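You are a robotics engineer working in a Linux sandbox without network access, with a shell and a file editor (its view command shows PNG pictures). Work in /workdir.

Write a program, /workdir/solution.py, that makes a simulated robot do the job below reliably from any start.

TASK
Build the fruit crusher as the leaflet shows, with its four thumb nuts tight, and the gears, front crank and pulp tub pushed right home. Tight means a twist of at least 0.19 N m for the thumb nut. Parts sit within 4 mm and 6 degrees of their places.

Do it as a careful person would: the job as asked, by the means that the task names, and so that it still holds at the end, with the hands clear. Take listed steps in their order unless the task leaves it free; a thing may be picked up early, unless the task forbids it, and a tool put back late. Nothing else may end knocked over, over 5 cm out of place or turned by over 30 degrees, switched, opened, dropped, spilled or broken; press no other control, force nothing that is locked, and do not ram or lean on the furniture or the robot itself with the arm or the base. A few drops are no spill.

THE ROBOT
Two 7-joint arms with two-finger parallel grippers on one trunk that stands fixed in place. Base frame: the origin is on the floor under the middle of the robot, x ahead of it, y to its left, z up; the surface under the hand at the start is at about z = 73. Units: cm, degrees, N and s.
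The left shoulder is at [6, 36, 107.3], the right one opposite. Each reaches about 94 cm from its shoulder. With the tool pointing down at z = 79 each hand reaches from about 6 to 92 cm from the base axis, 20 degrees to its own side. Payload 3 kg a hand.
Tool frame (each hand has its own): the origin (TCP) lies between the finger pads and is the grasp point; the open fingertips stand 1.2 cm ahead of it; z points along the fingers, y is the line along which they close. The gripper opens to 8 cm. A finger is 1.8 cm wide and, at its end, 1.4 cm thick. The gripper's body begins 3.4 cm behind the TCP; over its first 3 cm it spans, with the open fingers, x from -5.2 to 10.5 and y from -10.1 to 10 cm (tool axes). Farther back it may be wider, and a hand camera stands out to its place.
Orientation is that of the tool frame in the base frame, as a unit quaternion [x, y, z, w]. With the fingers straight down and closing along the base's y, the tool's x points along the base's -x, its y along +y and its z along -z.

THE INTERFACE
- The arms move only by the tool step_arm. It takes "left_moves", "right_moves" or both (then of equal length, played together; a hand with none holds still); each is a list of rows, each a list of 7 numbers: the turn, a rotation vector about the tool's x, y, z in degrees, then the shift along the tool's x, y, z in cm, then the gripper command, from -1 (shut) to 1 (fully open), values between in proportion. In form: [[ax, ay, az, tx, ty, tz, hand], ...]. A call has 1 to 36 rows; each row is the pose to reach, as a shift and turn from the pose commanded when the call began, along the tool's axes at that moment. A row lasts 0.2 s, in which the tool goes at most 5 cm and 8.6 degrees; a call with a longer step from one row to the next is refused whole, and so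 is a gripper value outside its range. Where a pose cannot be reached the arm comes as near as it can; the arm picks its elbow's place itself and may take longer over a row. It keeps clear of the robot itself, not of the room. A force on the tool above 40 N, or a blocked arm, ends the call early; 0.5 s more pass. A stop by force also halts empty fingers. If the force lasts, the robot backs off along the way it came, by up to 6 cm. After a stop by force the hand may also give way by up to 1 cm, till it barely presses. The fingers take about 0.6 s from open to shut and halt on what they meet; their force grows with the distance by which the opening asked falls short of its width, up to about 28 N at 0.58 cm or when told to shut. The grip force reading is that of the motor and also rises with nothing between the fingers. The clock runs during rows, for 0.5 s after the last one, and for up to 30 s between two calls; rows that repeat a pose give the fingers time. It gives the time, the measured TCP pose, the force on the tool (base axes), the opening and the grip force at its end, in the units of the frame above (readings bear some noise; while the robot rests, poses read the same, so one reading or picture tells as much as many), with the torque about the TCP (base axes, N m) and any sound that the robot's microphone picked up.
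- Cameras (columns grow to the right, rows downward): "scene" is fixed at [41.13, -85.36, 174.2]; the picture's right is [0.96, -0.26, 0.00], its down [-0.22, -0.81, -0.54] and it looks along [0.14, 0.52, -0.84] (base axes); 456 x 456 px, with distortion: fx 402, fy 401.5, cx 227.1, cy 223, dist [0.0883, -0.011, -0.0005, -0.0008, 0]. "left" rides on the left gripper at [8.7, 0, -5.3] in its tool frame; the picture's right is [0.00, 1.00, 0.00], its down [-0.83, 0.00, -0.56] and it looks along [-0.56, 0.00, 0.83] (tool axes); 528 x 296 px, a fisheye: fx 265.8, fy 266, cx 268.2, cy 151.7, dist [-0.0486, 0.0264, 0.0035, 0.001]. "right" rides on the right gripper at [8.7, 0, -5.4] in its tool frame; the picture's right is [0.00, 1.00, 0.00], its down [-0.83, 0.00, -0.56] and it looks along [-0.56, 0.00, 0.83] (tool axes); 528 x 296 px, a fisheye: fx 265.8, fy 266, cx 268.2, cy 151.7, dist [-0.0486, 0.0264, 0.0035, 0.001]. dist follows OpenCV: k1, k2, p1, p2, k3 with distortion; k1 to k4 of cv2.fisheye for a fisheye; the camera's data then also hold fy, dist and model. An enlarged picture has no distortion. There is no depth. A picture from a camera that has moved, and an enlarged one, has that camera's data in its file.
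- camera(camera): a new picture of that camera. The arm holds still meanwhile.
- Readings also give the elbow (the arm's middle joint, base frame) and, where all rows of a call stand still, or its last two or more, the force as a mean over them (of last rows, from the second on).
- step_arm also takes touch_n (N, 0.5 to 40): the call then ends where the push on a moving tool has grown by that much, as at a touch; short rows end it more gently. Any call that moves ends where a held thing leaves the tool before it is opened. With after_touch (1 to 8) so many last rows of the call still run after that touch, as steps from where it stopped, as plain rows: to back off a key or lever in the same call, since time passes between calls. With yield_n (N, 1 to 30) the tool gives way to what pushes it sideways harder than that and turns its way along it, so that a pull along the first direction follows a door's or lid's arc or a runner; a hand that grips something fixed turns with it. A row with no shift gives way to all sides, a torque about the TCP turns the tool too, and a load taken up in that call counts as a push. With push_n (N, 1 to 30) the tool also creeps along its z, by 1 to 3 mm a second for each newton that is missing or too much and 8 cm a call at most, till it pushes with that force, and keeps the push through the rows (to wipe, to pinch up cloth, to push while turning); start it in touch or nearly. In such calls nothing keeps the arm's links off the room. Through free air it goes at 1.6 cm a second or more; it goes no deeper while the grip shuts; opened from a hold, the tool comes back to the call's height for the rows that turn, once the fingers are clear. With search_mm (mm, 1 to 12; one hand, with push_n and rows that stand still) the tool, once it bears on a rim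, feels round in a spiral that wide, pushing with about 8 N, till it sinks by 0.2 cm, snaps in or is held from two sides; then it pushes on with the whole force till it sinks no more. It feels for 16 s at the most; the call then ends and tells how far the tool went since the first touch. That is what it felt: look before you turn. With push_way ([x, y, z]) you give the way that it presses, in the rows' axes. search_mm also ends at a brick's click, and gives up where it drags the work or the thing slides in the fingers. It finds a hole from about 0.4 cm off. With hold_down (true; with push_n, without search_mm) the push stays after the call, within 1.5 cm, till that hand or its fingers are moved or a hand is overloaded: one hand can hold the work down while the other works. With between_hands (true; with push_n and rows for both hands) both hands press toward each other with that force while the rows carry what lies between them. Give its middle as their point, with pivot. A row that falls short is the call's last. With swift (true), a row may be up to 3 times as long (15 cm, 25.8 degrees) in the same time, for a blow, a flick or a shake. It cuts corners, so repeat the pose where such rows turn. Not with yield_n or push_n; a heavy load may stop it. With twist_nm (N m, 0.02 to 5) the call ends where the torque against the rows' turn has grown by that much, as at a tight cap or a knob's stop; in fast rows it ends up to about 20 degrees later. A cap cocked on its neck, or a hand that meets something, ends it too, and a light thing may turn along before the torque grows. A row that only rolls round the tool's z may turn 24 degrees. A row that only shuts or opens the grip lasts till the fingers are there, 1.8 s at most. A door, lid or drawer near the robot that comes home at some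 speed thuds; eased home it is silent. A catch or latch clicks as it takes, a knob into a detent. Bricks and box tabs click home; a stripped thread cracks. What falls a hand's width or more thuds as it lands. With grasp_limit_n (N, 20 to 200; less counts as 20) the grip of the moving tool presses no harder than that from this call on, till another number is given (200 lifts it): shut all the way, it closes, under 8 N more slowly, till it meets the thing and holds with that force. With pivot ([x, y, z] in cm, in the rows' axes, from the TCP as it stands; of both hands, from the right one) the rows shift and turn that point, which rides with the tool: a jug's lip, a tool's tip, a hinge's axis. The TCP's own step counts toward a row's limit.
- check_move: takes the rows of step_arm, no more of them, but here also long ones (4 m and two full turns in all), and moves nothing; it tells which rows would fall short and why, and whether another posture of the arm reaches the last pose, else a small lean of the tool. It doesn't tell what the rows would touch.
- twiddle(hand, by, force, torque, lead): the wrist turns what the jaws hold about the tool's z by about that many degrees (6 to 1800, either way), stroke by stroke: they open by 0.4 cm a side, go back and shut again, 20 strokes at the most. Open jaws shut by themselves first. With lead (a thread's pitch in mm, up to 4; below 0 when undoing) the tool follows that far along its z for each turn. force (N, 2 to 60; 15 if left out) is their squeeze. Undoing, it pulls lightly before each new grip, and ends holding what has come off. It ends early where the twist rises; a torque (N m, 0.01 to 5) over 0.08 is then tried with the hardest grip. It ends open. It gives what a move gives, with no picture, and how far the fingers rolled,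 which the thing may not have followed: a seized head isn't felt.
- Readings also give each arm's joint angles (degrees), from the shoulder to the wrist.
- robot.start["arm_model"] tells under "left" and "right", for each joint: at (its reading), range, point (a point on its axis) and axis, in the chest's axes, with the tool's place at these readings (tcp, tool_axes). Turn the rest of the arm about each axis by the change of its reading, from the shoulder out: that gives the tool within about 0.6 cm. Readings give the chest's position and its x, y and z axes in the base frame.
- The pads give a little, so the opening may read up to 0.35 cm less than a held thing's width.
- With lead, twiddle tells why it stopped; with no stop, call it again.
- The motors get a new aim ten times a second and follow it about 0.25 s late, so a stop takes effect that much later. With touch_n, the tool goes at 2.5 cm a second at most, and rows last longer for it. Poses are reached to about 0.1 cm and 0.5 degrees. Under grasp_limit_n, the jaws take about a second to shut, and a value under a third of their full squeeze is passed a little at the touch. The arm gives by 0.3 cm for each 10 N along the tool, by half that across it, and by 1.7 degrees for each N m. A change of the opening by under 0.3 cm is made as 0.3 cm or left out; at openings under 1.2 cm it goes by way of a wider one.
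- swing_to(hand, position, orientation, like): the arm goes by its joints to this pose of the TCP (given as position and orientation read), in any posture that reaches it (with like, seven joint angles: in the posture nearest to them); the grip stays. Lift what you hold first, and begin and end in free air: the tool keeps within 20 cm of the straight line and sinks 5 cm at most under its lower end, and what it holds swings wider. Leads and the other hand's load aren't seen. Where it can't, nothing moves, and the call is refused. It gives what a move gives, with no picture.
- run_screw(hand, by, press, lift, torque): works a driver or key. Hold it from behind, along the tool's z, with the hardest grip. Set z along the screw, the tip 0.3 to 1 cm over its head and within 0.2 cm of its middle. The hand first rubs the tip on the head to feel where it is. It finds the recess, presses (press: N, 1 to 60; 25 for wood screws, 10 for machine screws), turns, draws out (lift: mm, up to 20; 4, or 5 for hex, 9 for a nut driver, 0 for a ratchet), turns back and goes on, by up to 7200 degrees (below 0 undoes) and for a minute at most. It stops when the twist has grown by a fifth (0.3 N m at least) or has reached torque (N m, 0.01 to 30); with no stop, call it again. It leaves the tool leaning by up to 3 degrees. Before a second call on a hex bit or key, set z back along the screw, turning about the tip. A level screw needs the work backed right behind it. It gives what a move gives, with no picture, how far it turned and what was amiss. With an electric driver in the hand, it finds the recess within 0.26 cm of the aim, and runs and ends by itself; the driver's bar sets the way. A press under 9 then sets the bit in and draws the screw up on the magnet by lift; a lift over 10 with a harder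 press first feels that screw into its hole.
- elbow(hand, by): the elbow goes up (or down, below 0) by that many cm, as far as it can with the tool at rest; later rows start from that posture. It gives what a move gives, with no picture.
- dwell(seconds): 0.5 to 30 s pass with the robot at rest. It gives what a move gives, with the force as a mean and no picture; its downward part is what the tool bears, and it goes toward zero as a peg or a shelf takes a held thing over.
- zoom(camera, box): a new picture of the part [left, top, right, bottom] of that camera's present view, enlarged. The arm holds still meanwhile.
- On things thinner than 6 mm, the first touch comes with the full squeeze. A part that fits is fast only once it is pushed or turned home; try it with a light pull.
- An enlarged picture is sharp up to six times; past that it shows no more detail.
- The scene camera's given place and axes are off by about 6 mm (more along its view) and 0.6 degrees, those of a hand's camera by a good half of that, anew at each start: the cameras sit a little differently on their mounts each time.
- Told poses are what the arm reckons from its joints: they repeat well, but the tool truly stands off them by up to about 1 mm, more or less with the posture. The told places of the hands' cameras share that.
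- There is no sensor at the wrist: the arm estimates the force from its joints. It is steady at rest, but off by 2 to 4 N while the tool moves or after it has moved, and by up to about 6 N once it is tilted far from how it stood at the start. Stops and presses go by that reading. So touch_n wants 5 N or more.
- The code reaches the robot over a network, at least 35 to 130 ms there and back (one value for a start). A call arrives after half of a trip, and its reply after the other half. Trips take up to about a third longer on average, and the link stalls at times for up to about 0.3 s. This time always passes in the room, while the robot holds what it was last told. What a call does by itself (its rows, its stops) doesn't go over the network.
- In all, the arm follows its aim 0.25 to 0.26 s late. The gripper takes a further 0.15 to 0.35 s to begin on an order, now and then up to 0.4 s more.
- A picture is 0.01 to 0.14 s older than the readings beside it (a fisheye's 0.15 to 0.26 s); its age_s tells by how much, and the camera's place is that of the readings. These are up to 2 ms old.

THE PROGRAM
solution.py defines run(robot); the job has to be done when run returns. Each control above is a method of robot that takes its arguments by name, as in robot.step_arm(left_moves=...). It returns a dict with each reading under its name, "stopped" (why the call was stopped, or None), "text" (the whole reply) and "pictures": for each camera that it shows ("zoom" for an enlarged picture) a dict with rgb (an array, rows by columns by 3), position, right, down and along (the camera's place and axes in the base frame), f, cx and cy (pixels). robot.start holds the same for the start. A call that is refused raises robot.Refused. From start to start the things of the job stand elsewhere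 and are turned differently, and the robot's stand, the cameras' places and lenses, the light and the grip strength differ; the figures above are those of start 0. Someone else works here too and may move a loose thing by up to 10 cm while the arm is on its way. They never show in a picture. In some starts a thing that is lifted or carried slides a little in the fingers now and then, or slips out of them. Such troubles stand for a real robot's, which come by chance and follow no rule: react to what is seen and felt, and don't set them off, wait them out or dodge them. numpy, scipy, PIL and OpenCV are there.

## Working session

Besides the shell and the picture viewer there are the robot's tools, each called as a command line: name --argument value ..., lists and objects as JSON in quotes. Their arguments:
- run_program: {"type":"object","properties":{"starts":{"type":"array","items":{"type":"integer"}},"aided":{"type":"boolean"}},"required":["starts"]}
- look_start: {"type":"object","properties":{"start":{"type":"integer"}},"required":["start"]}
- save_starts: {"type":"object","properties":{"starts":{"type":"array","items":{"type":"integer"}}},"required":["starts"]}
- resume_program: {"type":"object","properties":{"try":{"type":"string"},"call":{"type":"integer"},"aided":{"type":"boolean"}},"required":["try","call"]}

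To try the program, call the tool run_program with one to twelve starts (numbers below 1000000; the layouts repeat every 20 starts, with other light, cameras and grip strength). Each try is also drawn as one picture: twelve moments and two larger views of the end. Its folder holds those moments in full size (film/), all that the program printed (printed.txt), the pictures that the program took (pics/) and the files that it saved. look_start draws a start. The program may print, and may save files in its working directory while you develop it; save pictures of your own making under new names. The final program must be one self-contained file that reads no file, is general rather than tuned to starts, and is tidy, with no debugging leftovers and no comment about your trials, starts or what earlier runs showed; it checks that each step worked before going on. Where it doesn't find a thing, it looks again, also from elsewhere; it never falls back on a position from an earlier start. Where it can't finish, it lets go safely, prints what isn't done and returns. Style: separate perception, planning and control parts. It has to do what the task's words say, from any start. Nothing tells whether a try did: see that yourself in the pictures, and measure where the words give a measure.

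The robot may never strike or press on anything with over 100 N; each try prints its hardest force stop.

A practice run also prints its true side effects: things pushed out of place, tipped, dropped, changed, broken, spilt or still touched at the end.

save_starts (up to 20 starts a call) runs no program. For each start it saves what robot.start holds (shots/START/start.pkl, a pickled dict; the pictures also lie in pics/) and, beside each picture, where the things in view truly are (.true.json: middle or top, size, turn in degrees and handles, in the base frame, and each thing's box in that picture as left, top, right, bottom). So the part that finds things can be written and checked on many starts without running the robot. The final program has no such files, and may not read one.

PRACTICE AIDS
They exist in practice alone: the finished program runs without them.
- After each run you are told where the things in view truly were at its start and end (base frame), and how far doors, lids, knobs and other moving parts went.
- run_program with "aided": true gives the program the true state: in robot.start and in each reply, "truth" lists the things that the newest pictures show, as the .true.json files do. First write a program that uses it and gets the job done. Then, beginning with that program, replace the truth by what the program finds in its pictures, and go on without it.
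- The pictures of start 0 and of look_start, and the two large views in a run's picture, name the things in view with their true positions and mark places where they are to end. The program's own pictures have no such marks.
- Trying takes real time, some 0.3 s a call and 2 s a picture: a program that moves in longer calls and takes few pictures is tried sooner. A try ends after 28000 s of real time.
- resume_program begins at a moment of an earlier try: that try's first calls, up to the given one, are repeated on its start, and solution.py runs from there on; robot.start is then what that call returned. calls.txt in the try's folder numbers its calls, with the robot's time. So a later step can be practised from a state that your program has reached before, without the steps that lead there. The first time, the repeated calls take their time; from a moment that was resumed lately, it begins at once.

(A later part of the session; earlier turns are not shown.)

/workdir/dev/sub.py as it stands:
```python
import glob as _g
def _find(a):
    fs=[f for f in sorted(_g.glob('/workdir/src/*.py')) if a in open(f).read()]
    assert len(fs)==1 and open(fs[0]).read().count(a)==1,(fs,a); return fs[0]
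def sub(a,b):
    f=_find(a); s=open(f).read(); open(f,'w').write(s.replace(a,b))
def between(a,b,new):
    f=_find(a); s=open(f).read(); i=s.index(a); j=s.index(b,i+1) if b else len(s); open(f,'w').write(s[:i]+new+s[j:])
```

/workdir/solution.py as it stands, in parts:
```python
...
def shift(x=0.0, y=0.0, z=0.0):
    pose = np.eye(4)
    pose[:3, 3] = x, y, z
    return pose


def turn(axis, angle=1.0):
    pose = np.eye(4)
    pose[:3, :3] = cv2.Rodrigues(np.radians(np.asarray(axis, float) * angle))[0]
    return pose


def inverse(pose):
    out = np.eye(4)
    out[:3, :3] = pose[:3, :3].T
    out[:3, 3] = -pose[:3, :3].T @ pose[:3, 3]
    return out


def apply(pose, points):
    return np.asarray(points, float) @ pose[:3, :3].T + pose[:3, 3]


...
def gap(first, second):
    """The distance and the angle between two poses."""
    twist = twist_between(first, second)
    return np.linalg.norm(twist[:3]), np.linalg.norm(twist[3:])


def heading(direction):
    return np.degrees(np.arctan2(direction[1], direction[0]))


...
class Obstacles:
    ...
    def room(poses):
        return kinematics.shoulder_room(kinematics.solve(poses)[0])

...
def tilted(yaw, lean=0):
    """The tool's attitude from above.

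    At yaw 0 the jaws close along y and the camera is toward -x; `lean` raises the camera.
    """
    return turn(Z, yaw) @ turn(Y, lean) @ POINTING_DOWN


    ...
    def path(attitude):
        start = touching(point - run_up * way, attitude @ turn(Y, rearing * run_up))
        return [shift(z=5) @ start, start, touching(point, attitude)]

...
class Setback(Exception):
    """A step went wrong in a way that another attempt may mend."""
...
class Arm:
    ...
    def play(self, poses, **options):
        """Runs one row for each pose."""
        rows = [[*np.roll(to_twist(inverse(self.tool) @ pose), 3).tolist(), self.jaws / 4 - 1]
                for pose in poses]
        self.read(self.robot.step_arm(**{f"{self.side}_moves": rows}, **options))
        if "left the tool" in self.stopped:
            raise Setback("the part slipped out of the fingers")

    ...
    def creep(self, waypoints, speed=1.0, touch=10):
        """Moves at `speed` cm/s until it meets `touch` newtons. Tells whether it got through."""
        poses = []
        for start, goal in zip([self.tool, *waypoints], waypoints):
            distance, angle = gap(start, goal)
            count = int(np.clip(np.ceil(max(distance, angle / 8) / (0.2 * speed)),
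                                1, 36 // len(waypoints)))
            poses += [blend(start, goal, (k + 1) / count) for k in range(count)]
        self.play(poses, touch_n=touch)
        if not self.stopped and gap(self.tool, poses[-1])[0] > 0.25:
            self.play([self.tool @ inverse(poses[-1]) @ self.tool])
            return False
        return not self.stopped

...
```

resume_program --try "069_start337" --call 366

```text
start 337: the program ran to its end; ended at 1004 s after 8 calls; force stops 0; side effects: none; picture: runs/071_start337/film.png
truly, at the start (base frame, cm): bearing block middle [65.4, 14.9, 74.3], turned 103.0 degrees; bearing block middle [76.0, 13.7, 74.3], turned -37.0 degrees; bearing block middle [61.7, -14.3, 74.3], turned -71.0 degrees; bearing block middle [69.5, 26.8, 74.3], turned -63.0 degrees; fluted roller middle [76.5, -47.6, 76.6], turned 13.0 degrees; gear middle [62.4, -51.9, 77.1], turned -7.0 degrees; keeper bar middle [79.8, -29.5, 73.5], turned -90.0 degrees; fluted roller middle [84.6, -45.7, 76.6], turned -167.0 degrees; gear middle [61.8, -57.3, 77.1], turned -7.0 degrees; keeper bar middle [55.5, -12.0, 73.5], turned 10.0 degrees; crank middle [62.4, -38.3, 74.1], turned -37.0 degrees; hopper middle [90.2, 21.8, 76.9], turned -61.0 degrees; pulp tub middle [71.0, 3.2, 75.5], turned -103.0 degrees; thumb nut middle [59.7, 22.6, 74.6], turned -92.0 degrees; thumb nut middle [55.2, 17.3, 74.6], turned -89.0 degrees; thumb nut middle [68.3, 21.1, 74.6], turned -120.0 degrees
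truly, at the end (base frame, cm): bearing block middle [77.6, -20.6, 84.2], turned -90.0 degrees; bearing block middle [72.4, -20.6, 84.2], turned -90.0 degrees; fluted roller middle [77.6, -16.8, 84.5], turned 0.0 degrees; gear middle [62.4, -51.9, 77.1], turned -7.0 degrees; keeper bar middle [75.0, -20.7, 86.0], turned -90.0 degrees; fluted roller middle [72.5, -16.6, 84.5], turned 0.0 degrees; gear middle [61.8, -57.3, 77.1], turned -7.0 degrees; keeper bar middle [75.0, -9.5, 86.0], turned 90.0 degrees; crank middle [62.4, -38.3, 74.1], turned -37.0 degrees; hopper middle [90.2, 21.8, 76.9], turned -61.0 degrees; pulp tub middle [71.0, 3.2, 75.5], turned -103.0 degrees; thumb nut middle [83.5, -9.4, 88.1], turned -107.0 degrees; thumb nut middle [55.2, 17.3, 74.6], turned -89.0 degrees; thumb nut middle [57.3, 7.6, 74.6], turned -111.0 degrees; roller rest middle [80.4, -45.4, 74.9], turned -77.0 degrees
start t 838.0 stop None rolled None p [83.49 -9.43 89.87] lean 4.3 z [ 0.066  0.035 -0.997] joints [13.6, 68.5, 13.9, 36.6, -12.9, 71.6, -81.4] F [0.1, -0.4, 0.4] w 3.98
set t 838.9 stop None rolled None p [83.46 -9.43 89.86] lean 6.1 z [ 0.092  0.052 -0.994] joints [12.2, 64.3, 14.5, 44.9, -12.9, 66.0, -80.9] F [-0.1, -0.5, 0.0] w 3.98
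twiddle t 870.1 stop 'the twist at the wrist rose to the torque asked for' rolled 317.0 p [83.3  -9.35 90.13] lean 5.0 z [ 0.081  0.034 -0.996] joints [20.9, 64.5, -4.5, 42.8, 4.7, 67.8, 54.0] F [2.0, -0.2, 0.6] w 3.98
    fingers rolled: 317.0 | strokes: 4 | stopped: the twist at the wrist rose to the torque asked for
set t 871.0 stop None rolled None p [83.51 -9.5  89.88] lean 5.9 z [ 0.092  0.046 -0.995] joints [20.6, 63.7, -4.2, 44.9, 4.9, 65.6, 53.1] F [1.6, -0.7, 0.0] w 3.98
twiddle t 911.8 stop 'the twist at the wrist rose to the torque asked for' rolled 317.0 p [83.56 -9.46 90.1 ] lean 6.3 z [ 0.101  0.041 -0.994] joints [18.0, 63.3, 1.9, 45.3, -1.5, 65.2, 11.8] F [0.5, 0.3, 0.1] w 3.94
    fingers rolled: 317.0 | strokes: 4 | stopped: the twist at the wrist rose to the torque asked for
set t 912.8 stop None rolled None p [83.51 -9.47 89.87] lean 6.1 z [ 0.093  0.052 -0.994] joints [17.7, 63.7, 2.3, 44.8, -1.0, 65.5, 11.5] F [-0.1, 0.1, -0.1] w 3.94
twiddle t 963.6 stop 'the twist at the wrist rose to the torque asked for' rolled 373.0 p [83.41 -9.48 90.1 ] lean 6.1 z [ 0.087  0.06  -0.994] joints [14.6, 63.5, 8.8, 45.3, -6.7, 65.7, -29.1] F [1.6, 0.5, 0.3] w 3.84
    fingers rolled: 373.0 | strokes: 6 | stopped: the twist at the wrist rose to the torque asked for
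set t 964.5 stop None rolled None p [83.48 -9.41 89.89] lean 6.2 z [ 0.094  0.054 -0.994] joints [14.8, 63.8, 8.5, 45.1, -7.0, 65.5, -28.9] F [1.2, -0.4, 0.8] w 3.84
twiddle t 1003.5 stop 'the twist at the wrist rose to the torque asked for' rolled 192.0 p [83.45 -9.49 90.02] lean 5.2 z [ 0.079  0.044 -0.996] joints [12.7, 65.6, 14.2, 42.0, -12.8, 68.4, -71.6] F [0.4, -1.2, -0.2] w 3.88
    fingers rolled: 192.0 | strokes: 5 | stopped: the twist at the wrist rose to the torque asked for
```

```bash
cd /workdir && cp dev/final_7.py solution.py && cat runs/071*/printed.txt | cut -c1-400
```

```text
start t 838.0 stop None rolled None p [83.49 -9.43 89.87] lean 4.3 z [ 0.066  0.035 -0.997] joints [13.6, 68.5, 13.9, 36.6, -12.9, 71.6, -81.4] F [0.1, -0.4, 0.4] w 3.98
set t 838.9 stop None rolled None p [83.46 -9.43 89.86] lean 6.1 z [ 0.092  0.052 -0.994] joints [12.2, 64.3, 14.5, 44.9, -12.9, 66.0, -80.9] F [-0.1, -0.5, 0.0] w 3.98
twiddle t 870.1 stop 'the twist at the wrist rose to the torque asked for' rolled 317.0 p [83.3  -9.35 90.13] lean 5.0 z [ 0.081  0.034 -0.996] joints [20.9, 64.5, -4.5, 42.8, 4.7, 67.8, 54.0] F [2.0, -0.2, 0.6] w 3.98
    fingers rolled: 317.0 | strokes: 4 | stopped: the twist at the wrist rose to the torque asked for
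set t 871.0 stop None rolled None p [83.51 -9.5  89.88] lean 5.9 z [ 0.092  0.046 -0.995] joints [20.6, 63.7, -4.2, 44.9, 4.9, 65.6, 53.1] F [1.6, -0.7, 0.0] w 3.98
twiddle t 911.8 stop 'the twist at the wrist rose to the torque asked for' rolled 317.0 p [83.56 -9.46 90.1 ] lean 6.3 z [ 0.101  0.041 -0.994] joints [18.0, 63.3, 1.9, 45.3, -1.5, 65.2, 11.8] F [0.5, 0.3, 0.1] w 3.94
    fingers rolled: 317.0 | strokes: 4 | stopped: the twist at the wrist rose to the torque asked for
set t 912.8 stop None rolled None p [83.51 -9.47 89.87] lean 6.1 z [ 0.093  0.052 -0.994] joints [17.7, 63.7, 2.3, 44.8, -1.0, 65.5, 11.5] F [-0.1, 0.1, -0.1] w 3.94
twiddle t 963.6 stop 'the twist at the wrist rose to the torque asked for' rolled 373.0 p [83.41 -9.48 90.1 ] lean 6.1 z [ 0.087  0.06  -0.994] joints [14.6, 63.5, 8.8, 45.3, -6.7, 65.7, -29.1] F [1.6, 0.5, 0.3] w 3.84
    fingers rolled: 373.0 | strokes: 6 | stopped: the twist at the wrist rose to the torque asked for
set t 964.5 stop None rolled None p [83.48 -9.41 89.89] lean 6.2 z [ 0.094  0.054 -0.994] joints [14.8, 63.8, 8.5, 45.1, -7.0, 65.5, -28.9] F [1.2, -0.4, 0.8] w 3.84
twiddle t 1003.5 stop 'the twist at the wrist rose to the torque asked for' rolled 192.0 p [83.45 -9.49 90.02] lean 5.2 z [ 0.079  0.044 -0.996] joints [12.7, 65.6, 14.2, 42.0, -12.8, 68.4, -71.6] F [0.4, -1.2, -0.2] w 3.88
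    fingers rolled: 192.0 | strokes: 5 | stopped: the twist at the wrist rose to the torque asked for
```

```bash
cd /workdir; grep -n "creep(" solution.py
```

```text
1833:    def creep(self, waypoints, speed=1.0, touch=10):
1849:        if not self.creep([pose], 2.0, touch) and self.short_of(pose) > 0.25:
1872:            self.creep([shift(*top - sunk * Z - self.tool[:3, 3]) @ self.tool], 2.0)
2196:        self.arm.creep(tools[1:], 2.0)
2222:            self.arm.creep([goal], 2.0)
2227:        self.arm.creep([self.carrying_to(place) for place in places], speed, touch)
2264:            self.arm.creep(onward, 2.0, 14)
2276:            arm.creep([shift(*-0.3 * way) @ end], 1.5, 8)
2277:            met = not arm.creep([shift(*1.8 * way) @ end], 0.45, force)
2279:            met = not arm.creep([end], 1.5, 15)
2295:            arm.creep([shift(z=4) @ arm.tool], 2.5, 25)
2550:            self.arm.creep(self.begin(self.planner.stroke(crank, paths, 3.4))[1:], 1.5)
```

```bash
cd /workdir
cat > dev/probe_short.py <<'EOF'
import numpy as np
from scipy.spatial.transform import Rotation as R
def run(robot):
    r = robot.start
    rot = R.from_quat(r["right_orientation"])
    def go(tag, d, n):
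        d = rot.inv().apply(d)
        r = robot.step_arm(right_moves=[[0, 0, 0, *(d * (k + 1) / n), 0] for k in range(n)], touch_n=15)
        print(tag, r["stopped"], r["right_position"], r["right_orientation"], r["right_joint angles"], "|", r["text"].split("chest axes")[1].split("\n", 1)[1:])
    go("up", [0, 0, 4], 3)
    go("back", [-8, 0, 8], 5)
    go("out 20", [20, 0, 0], 12)
    for k in range(5):
        go("in 3", [-3, 0, 0], 2)
    go("out 8", [8, 0, 0], 6)
    for k in range(4):
        go("in 1", [-1, 0, 0], 2)
EOF
cp dev/probe_short.py solution.py
```

```text
(no output)
```

resume_program --try "069_start337" --call 366

```text
start 337: the program ran to its end; ended at 865 s after 13 calls; force stops 0; side effects: none; picture: runs/072_start337/film.png
truly, at the start (base frame, cm): bearing block middle [65.4, 14.9, 74.3], turned 103.0 degrees; bearing block middle [76.0, 13.7, 74.3], turned -37.0 degrees; bearing block middle [61.7, -14.3, 74.3], turned -71.0 degrees; bearing block middle [69.5, 26.8, 74.3], turned -63.0 degrees; fluted roller middle [76.5, -47.6, 76.6], turned 13.0 degrees; gear middle [62.4, -51.9, 77.1], turned -7.0 degrees; keeper bar middle [79.8, -29.5, 73.5], turned -90.0 degrees; fluted roller middle [84.6, -45.7, 76.6], turned -167.0 degrees; gear middle [61.8, -57.3, 77.1], turned -7.0 degrees; keeper bar middle [55.5, -12.0, 73.5], turned 10.0 degrees; crank middle [62.4, -38.3, 74.1], turned -37.0 degrees; hopper middle [90.2, 21.8, 76.9], turned -61.0 degrees; pulp tub middle [71.0, 3.2, 75.5], turned -103.0 degrees; thumb nut middle [59.7, 22.6, 74.6], turned -92.0 degrees; thumb nut middle [55.2, 17.3, 74.6], turned -89.0 degrees; thumb nut middle [68.3, 21.1, 74.6], turned -120.0 degrees
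truly, at the end (base frame, cm): bearing block middle [77.6, -20.6, 84.2], turned -90.0 degrees; bearing block middle [72.4, -20.6, 84.2], turned -90.0 degrees; fluted roller middle [77.6, -16.8, 84.5], turned 0.0 degrees; gear middle [62.4, -51.9, 77.1], turned -7.0 degrees; keeper bar middle [75.0, -20.7, 86.0], turned -90.0 degrees; fluted roller middle [72.5, -16.6, 84.5], turned 0.0 degrees; gear middle [61.8, -57.3, 77.1], turned -7.0 degrees; keeper bar middle [75.0, -9.5, 86.0], turned 90.0 degrees; crank middle [62.4, -38.3, 74.1], turned -37.0 degrees; hopper middle [90.2, 21.8, 76.9], turned -61.0 degrees; pulp tub middle [71.0, 3.2, 75.5], turned -103.0 degrees; thumb nut middle [83.5, -9.4, 88.1], turned -99.0 degrees; thumb nut middle [55.2, 17.3, 74.6], turned -89.0 degrees; thumb nut middle [68.3, 21.1, 74.6], turned -120.0 degrees; thumb nut middle [57.3, 7.6, 74.6], turned -111.0 degrees
up None [83.51, -9.47, 93.85] [0.784, -0.619, 0.016, -0.034] [14.9, 70.2, 13.9, 27.4, -12.7, 78.9, -82.3] | []
back None [75.54, -9.49, 101.84] [0.784, -0.619, 0.016, -0.034] [8.9, 37.2, 16.6, 74.8, -10.6, 65.2, -77.4] | []
out 20 None [82.27, -9.47, 101.81] [0.784, -0.619, 0.016, -0.034] [14.7, 62.4, 14.0, 30.0, -12.0, 84.1, -81.9] | []
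in 3 None [79.24, -9.49, 101.84] [0.784, -0.619, 0.016, -0.034] [13.2, 46.1, 11.4, 58.9, -8.1, 71.5, -80.3] | []
in 3 None [76.21, -9.5, 101.8] [0.784, -0.619, 0.016, -0.034] [12.2, 38.2, 12.1, 72.4, -7.7, 65.9, -79.1] | []
in 3 None [73.19, -9.51, 101.84] [0.785, -0.619, 0.015, -0.034] [11.6, 32.0, 12.7, 82.6, -7.2, 62.0, -78.1] | []
in 3 None [70.2, -9.58, 101.81] [0.785, -0.619, 0.015, -0.034] [11.2, 26.5, 13.3, 91.4, -6.6, 58.7, -77.3] | []
in 3 None [67.25, -9.58, 101.9] [0.784, -0.619, 0.016, -0.034] [10.9, 21.5, 14.0, 98.9, -5.9, 56.0, -76.5] | []
out 8 None [75.26, -9.52, 101.94] [0.784, -0.619, 0.016, -0.034] [11.7, 36.1, 12.6, 75.8, -7.7, 64.7, -78.7] | []
in 1 None [74.25, -9.54, 101.89] [0.784, -0.619, 0.016, -0.034] [11.5, 34.0, 12.8, 79.3, -7.6, 63.2, -78.4] | []
in 1 None [73.19, -9.53, 101.9] [0.785, -0.619, 0.015, -0.033] [11.3, 32.0, 13.0, 82.5, -7.4, 62.0, -78.0] | []
in 1 None [72.26, -9.55, 101.92] [0.784, -0.619, 0.016, -0.034] [11.1, 30.1, 13.3, 85.5, -7.2, 60.9, -77.8] | []
in 1 None [71.24, -9.6, 101.86] [0.784, -0.619, 0.016, -0.034] [11.0, 28.2, 13.5, 88.6, -7.0, 59.7, -77.5] | []
```

```bash
cd /workdir && cp dev/final_7.py solution.py && cat runs/072*/printed.txt | cut -c1-400
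```

```text
up None [83.51, -9.47, 93.85] [0.784, -0.619, 0.016, -0.034] [14.9, 70.2, 13.9, 27.4, -12.7, 78.9, -82.3] | []
back None [75.54, -9.49, 101.84] [0.784, -0.619, 0.016, -0.034] [8.9, 37.2, 16.6, 74.8, -10.6, 65.2, -77.4] | []
out 20 None [82.27, -9.47, 101.81] [0.784, -0.619, 0.016, -0.034] [14.7, 62.4, 14.0, 30.0, -12.0, 84.1, -81.9] | []
in 3 None [79.24, -9.49, 101.84] [0.784, -0.619, 0.016, -0.034] [13.2, 46.1, 11.4, 58.9, -8.1, 71.5, -80.3] | []
in 3 None [76.21, -9.5, 101.8] [0.784, -0.619, 0.016, -0.034] [12.2, 38.2, 12.1, 72.4, -7.7, 65.9, -79.1] | []
in 3 None [73.19, -9.51, 101.84] [0.785, -0.619, 0.015, -0.034] [11.6, 32.0, 12.7, 82.6, -7.2, 62.0, -78.1] | []
in 3 None [70.2, -9.58, 101.81] [0.785, -0.619, 0.015, -0.034] [11.2, 26.5, 13.3, 91.4, -6.6, 58.7, -77.3] | []
in 3 None [67.25, -9.58, 101.9] [0.784, -0.619, 0.016, -0.034] [10.9, 21.5, 14.0, 98.9, -5.9, 56.0, -76.5] | []
out 8 None [75.26, -9.52, 101.94] [0.784, -0.619, 0.016, -0.034] [11.7, 36.1, 12.6, 75.8, -7.7, 64.7, -78.7] | []
in 1 None [74.25, -9.54, 101.89] [0.784, -0.619, 0.016, -0.034] [11.5, 34.0, 12.8, 79.3, -7.6, 63.2, -78.4] | []
in 1 None [73.19, -9.53, 101.9] [0.785, -0.619, 0.015, -0.033] [11.3, 32.0, 13.0, 82.5, -7.4, 62.0, -78.0] | []
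in 1 None [72.26, -9.55, 101.92] [0.784, -0.619, 0.016, -0.034] [11.1, 30.1, 13.3, 85.5, -7.2, 60.9, -77.8] | []
in 1 None [71.24, -9.6, 101.86] [0.784, -0.619, 0.016, -0.034] [11.0, 28.2, 13.5, 88.6, -7.0, 59.7, -77.5] | []
```

```bash
cd /workdir && grep -n "missed" solution.py; sed -n 1196,1222p solution.py; sed -n 2185,2230p solution.py; diff -rq src /tmp/src_final7; cat dev/build.sh; grep -n "def screw" -A22 src/*.py | cut -d- -f3- | head -40
```

```text
821:        self.bore_known = self.missed_before = False
1206:    for missed in arm.missed:
1207:        room -= 25 * (np.abs(poses - missed) < [0.3, 0.3, 0.3, 3]).all(axis=(1, 2))
1781:        self.missed = []
1830:                self.missed.append(poses[-1])
1850:            self.missed.append(pose)
2163:            (self.lose if thing.missed_before else self.locate)(thing)
2164:            thing.missed_before = True
2165:            raise Setback(f"the jaws missed the {thing.kind}")
2198:            self.arm.missed.append(tools[-1])
def leeway(arm, obstacles, poses):
    """For each tool pose, the joints' room in degrees.

    It counts for less where the arm comes near a thing or the other arm, and where
    it has failed to get before.
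    """
    poses, kinematics = np.array(poses), arm.kinematics
    joints, room = kinematics.solve(poses)
    room = np.min([room, 6 * obstacles.forearm_room(kinematics.forearm(joints)),
                   6 * kinematics.shoulder_room(joints)], axis=0)
    for missed in arm.missed:
        room -= 25 * (np.abs(poses - missed) < [0.3, 0.3, 0.3, 3]).all(axis=(1, 2))
    return room


def viewpoints(arm, obstacles, target, distance, yaw, lean):
    """Clear, reachable tool poses that aim the camera at a point, nearest to the wish first."""
    lens = apply(arm.mount, [0, 0, distance])
    changes = sorted(itertools.product(range(-90, 91, 30), range(-40, 41, 10)),
                     key=lambda change: abs(change[0]) + 2 * abs(change[1]))
    poses = [shift(*target) @ tilted(yaw + swing, lean + tip) @ shift(*-lens)
             for swing, tip in changes if -35 <= lean + tip <= 45]
    for pose, room in zip(poses, leeway(arm, obstacles, poses)):
        if room > 8 and obstacles.clearance(hand_bodies(pose, 8)) >= 3:
            yield pose


        arm = self.arm
        obstacles = Obstacles(self.scene.level, self.scene.bodies())
        poses = [arm.tool @ shift(z=-back) for back in (HOVER, 6, 4.5, 3)]
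        roomy = [pose for pose, room in zip(poses, leeway(arm, obstacles, poses))
                 if room > 0 and obstacles.clearance(self.movers(pose)[2:], 0.3) >= 0.3]
        arm.follow(roomy[:1] or poses[-1:], 0.3)

    def set_down(self, goal):
        """Lowers the load onto the table through these poses. If turned over, it is sought anew."""
        tools = [pose @ inverse(self.grasp) for pose in goal]
        self.travel(tools[0])
        self.arm.creep(tools[1:], 2.0)
        if (self.arm.tool - tools[-1])[2, 3] > 0.6:
            self.arm.missed.append(tools[-1])
            raise Setback(f"there is no room to set the {self.load.kind} down")
        thing = self.let_go()
        thing.pose, thing.bore_known = goal[-1], False
        turned_over = goal[-1][2, :3] @ self.origin[2, :3] < 0.9
        (self.lose if turned_over else self.locate)(thing)

    def carrying_to(self, place):
        """The tool pose that has the load at a place given in the frame's axes."""
        return self.scene.frame @ place @ inverse(self.grasp)

    def line_up(self, place, focus, radius):
        """Brings the load to a place on the frame by looking at both in one view."""
        if gap(self.arm.tool, self.carrying_to(place))[0] > 1:
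            self.scene.move_frame(self.frames[self.arm])
            self.travel(self.carrying_to(shift(z=1.5) @ place))
        for tolerance in (0.25, 0.25, 0.35, 0.5, 0.5):
            view = self.arm.picture(apply(self.scene.frame, focus), radius)
            self.measure_load(view)
            self.measure_frame(view)
            goal = self.carrying_to(place)
            distance, angle = gap(self.arm.tool, goal)
            if max(distance, angle / 6) < tolerance:
                return
            self.arm.creep([goal], 2.0)
        raise Setback(f"the {self.load.kind} can't be lined up")

    def slide(self, *places, speed=0.8, touch=9):
        """Eases the load through places on the frame. Returns how far off the last one it ends."""
        self.arm.creep([self.carrying_to(place) for place in places], speed, touch)
        return (inverse(self.scene.frame) @ self.arm.tool @ self.grasp - places[-1])[:3, 3]

    def ease_in(self, entry, way, run_up, depth, focus, radius, force=9):
#!/bin/bash
# build.sh final            -> tidy solution.py
# build.sh [extra files]    -> dev build with hooks
cd /workdir
if [ "$1" = final ]; then cat src/*.py | grep -v '#D$' > solution.py
else cat src/*.py dev/hooks.py "$@" > solution.py; fi
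python3 -m py_compile solution.py && wc -l solution.py
src/50_control.py:106:    def screw(self, torque, pitch_mm, drop, opening):
        """Runs the nut between the jaws down by `drop`. Tells whether it met the torque twice.

        The hand drifts as it twiddles, so it is set back on the nut between the rounds.
        """
        top, sunk, met = self.tool[:3, 3], 0, 0
        for _ in range(8):
            reply = self.robot.twiddle(hand=self.side, by=540 if met else 1260, force=18,
                                       torque=torque, lead=pitch_mm)
            self.read(reply)
            self.jaws = opening
            met += "torque" in self.stopped
            if met == 2 or (self.stopped and "torque" not in self.stopped):
                break
            sunk = min(drop, sunk + reply["fingers rolled"] / 360 * pitch_mm / 10)
            self.creep([shift(*top - sunk * Z - self.tool[:3, 3]) @ self.tool], 2.0)
        self.set_jaws(opening)
        return met == 2

    def change_posture(self, control, **aim):
        self.read(control(hand=self.side, **aim))
        if self.stopped:
            raise Setback(f"the {self.side} arm can't change its posture {self.stopped}")
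```

```bash
cd /workdir && python3 - <<'EOF'
import sys; sys.path.insert(0,'dev')
from sub import *
sub('''        if not self.stopped and gap(self.tool, poses[-1])[0] > 0.25:
            self.play([self.tool @ inverse(poses[-1]) @ self.tool])
            return False
''','''        distance, angle = gap(self.tool, poses[-1])
        if not self.stopped and distance > 0.25:
            if distance > self.ROW_CM or angle > self.ROW_DEGREES:
                self.missed.append(poses[-1])
                raise Setback(f"the {self.side} arm fell short")
            self.play([self.tool @ inverse(poses[-1]) @ self.tool])
            return False
''')
sub('''        The hand drifts as it twiddles, so it is set back on the nut between the rounds.
        """
        top, sunk, met = self.tool[:3, 3], 0, 0
''','''        The hand drifts as it twiddles, which near the end of its reach leaves the wrist
        no room. So its place and its lean are set back between the rounds.
        """
        top, sunk, met = self.tool, 0, 0
''')
sub('''            if met == 2 or (self.stopped and "torque" not in self.stopped):
                break
''','''            harmless = not self.stopped or "torque" in self.stopped or "no room" in self.stopped
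            if met == 2 or not harmless:
                break
''')
sub('''            self.creep([shift(*top - sunk * Z - self.tool[:3, 3]) @ self.tool], 2.0)
''','''            roll = heading((inverse(top) @ self.tool)[:2, 0])
            self.creep([shift(z=-sunk) @ top @ turn(Z, roll)], 2.0)
''')
EOF
dev/build.sh final; diff dev/final_7.py solution.py; sed -n 82,84p solution.py; awk 'length>104' solution.py | wc -l; cp solution.py dev/final_8.py; python3 - <<'EOF'
import numpy as np, solution as s
top = s.shift(80,-9,90) @ s.tilted(40, 6)
for roll in (-170,-60,0,100,175):
    tool = s.shift(.1,.2,.3) @ top @ s.turn(s.X,1.5) @ s.turn(s.Z, roll)
    r = s.heading((s.inverse(top) @ tool)[:2, 0])
    goal = s.shift(z=-.5) @ top @ s.turn(s.Z, r)
    print(roll, round(float(r),2), np.round(s.gap(tool, goal),2), np.round(goal[:3,2]-top[:3,2],4), goal[:3,3])
EOF
```

```text
2632 solution.py
1842c1842,1846
<         if not self.stopped and gap(self.tool, poses[-1])[0] > 0.25:
---
>         distance, angle = gap(self.tool, poses[-1])
>         if not self.stopped and distance > 0.25:
>             if distance > self.ROW_CM or angle > self.ROW_DEGREES:
>                 self.missed.append(poses[-1])
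>                 raise Setback(f"the {self.side} arm fell short")
1860c1864,1865
<         The hand drifts as it twiddles, so it is set back on the nut between the rounds.
---
>         The hand drifts as it twiddles, which near the end of its reach leaves the wrist
>         no room. So its place and its lean are set back between the rounds.
1862c1867
<         top, sunk, met = self.tool[:3, 3], 0, 0
---
>         top, sunk, met = self.tool, 0, 0
1869c1874,1875
<             if met == 2 or (self.stopped and "torque" not in self.stopped):
---
>             harmless = not self.stopped or "torque" in self.stopped or "no room" in self.stopped
>             if met == 2 or not harmless:
1872c1878,1879
<             self.creep([shift(*top - sunk * Z - self.tool[:3, 3]) @ self.tool], 2.0)
---
>             roll = heading((inverse(top) @ self.tool)[:2, 0])
>             self.creep([shift(z=-sunk) @ top @ turn(Z, roll)], 2.0)
def heading(direction):
    return np.degrees(np.arctan2(direction[1], direction[0]))

0
-170 -170.0 [0.83 1.5 ] [0. 0. 0.] [80.  -9.  89.5]
-60 -59.99 [0.83 1.5 ] [0. 0. 0.] [80.  -9.  89.5]
0 0.0 [0.83 1.5 ] [0. 0. 0.] [80.  -9.  89.5]
100 100.0 [0.83 1.5 ] [0. 0. 0.] [80.  -9.  89.5]
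175 175.0 [0.83 1.5 ] [0. 0. 0.] [80.  -9.  89.5]
```

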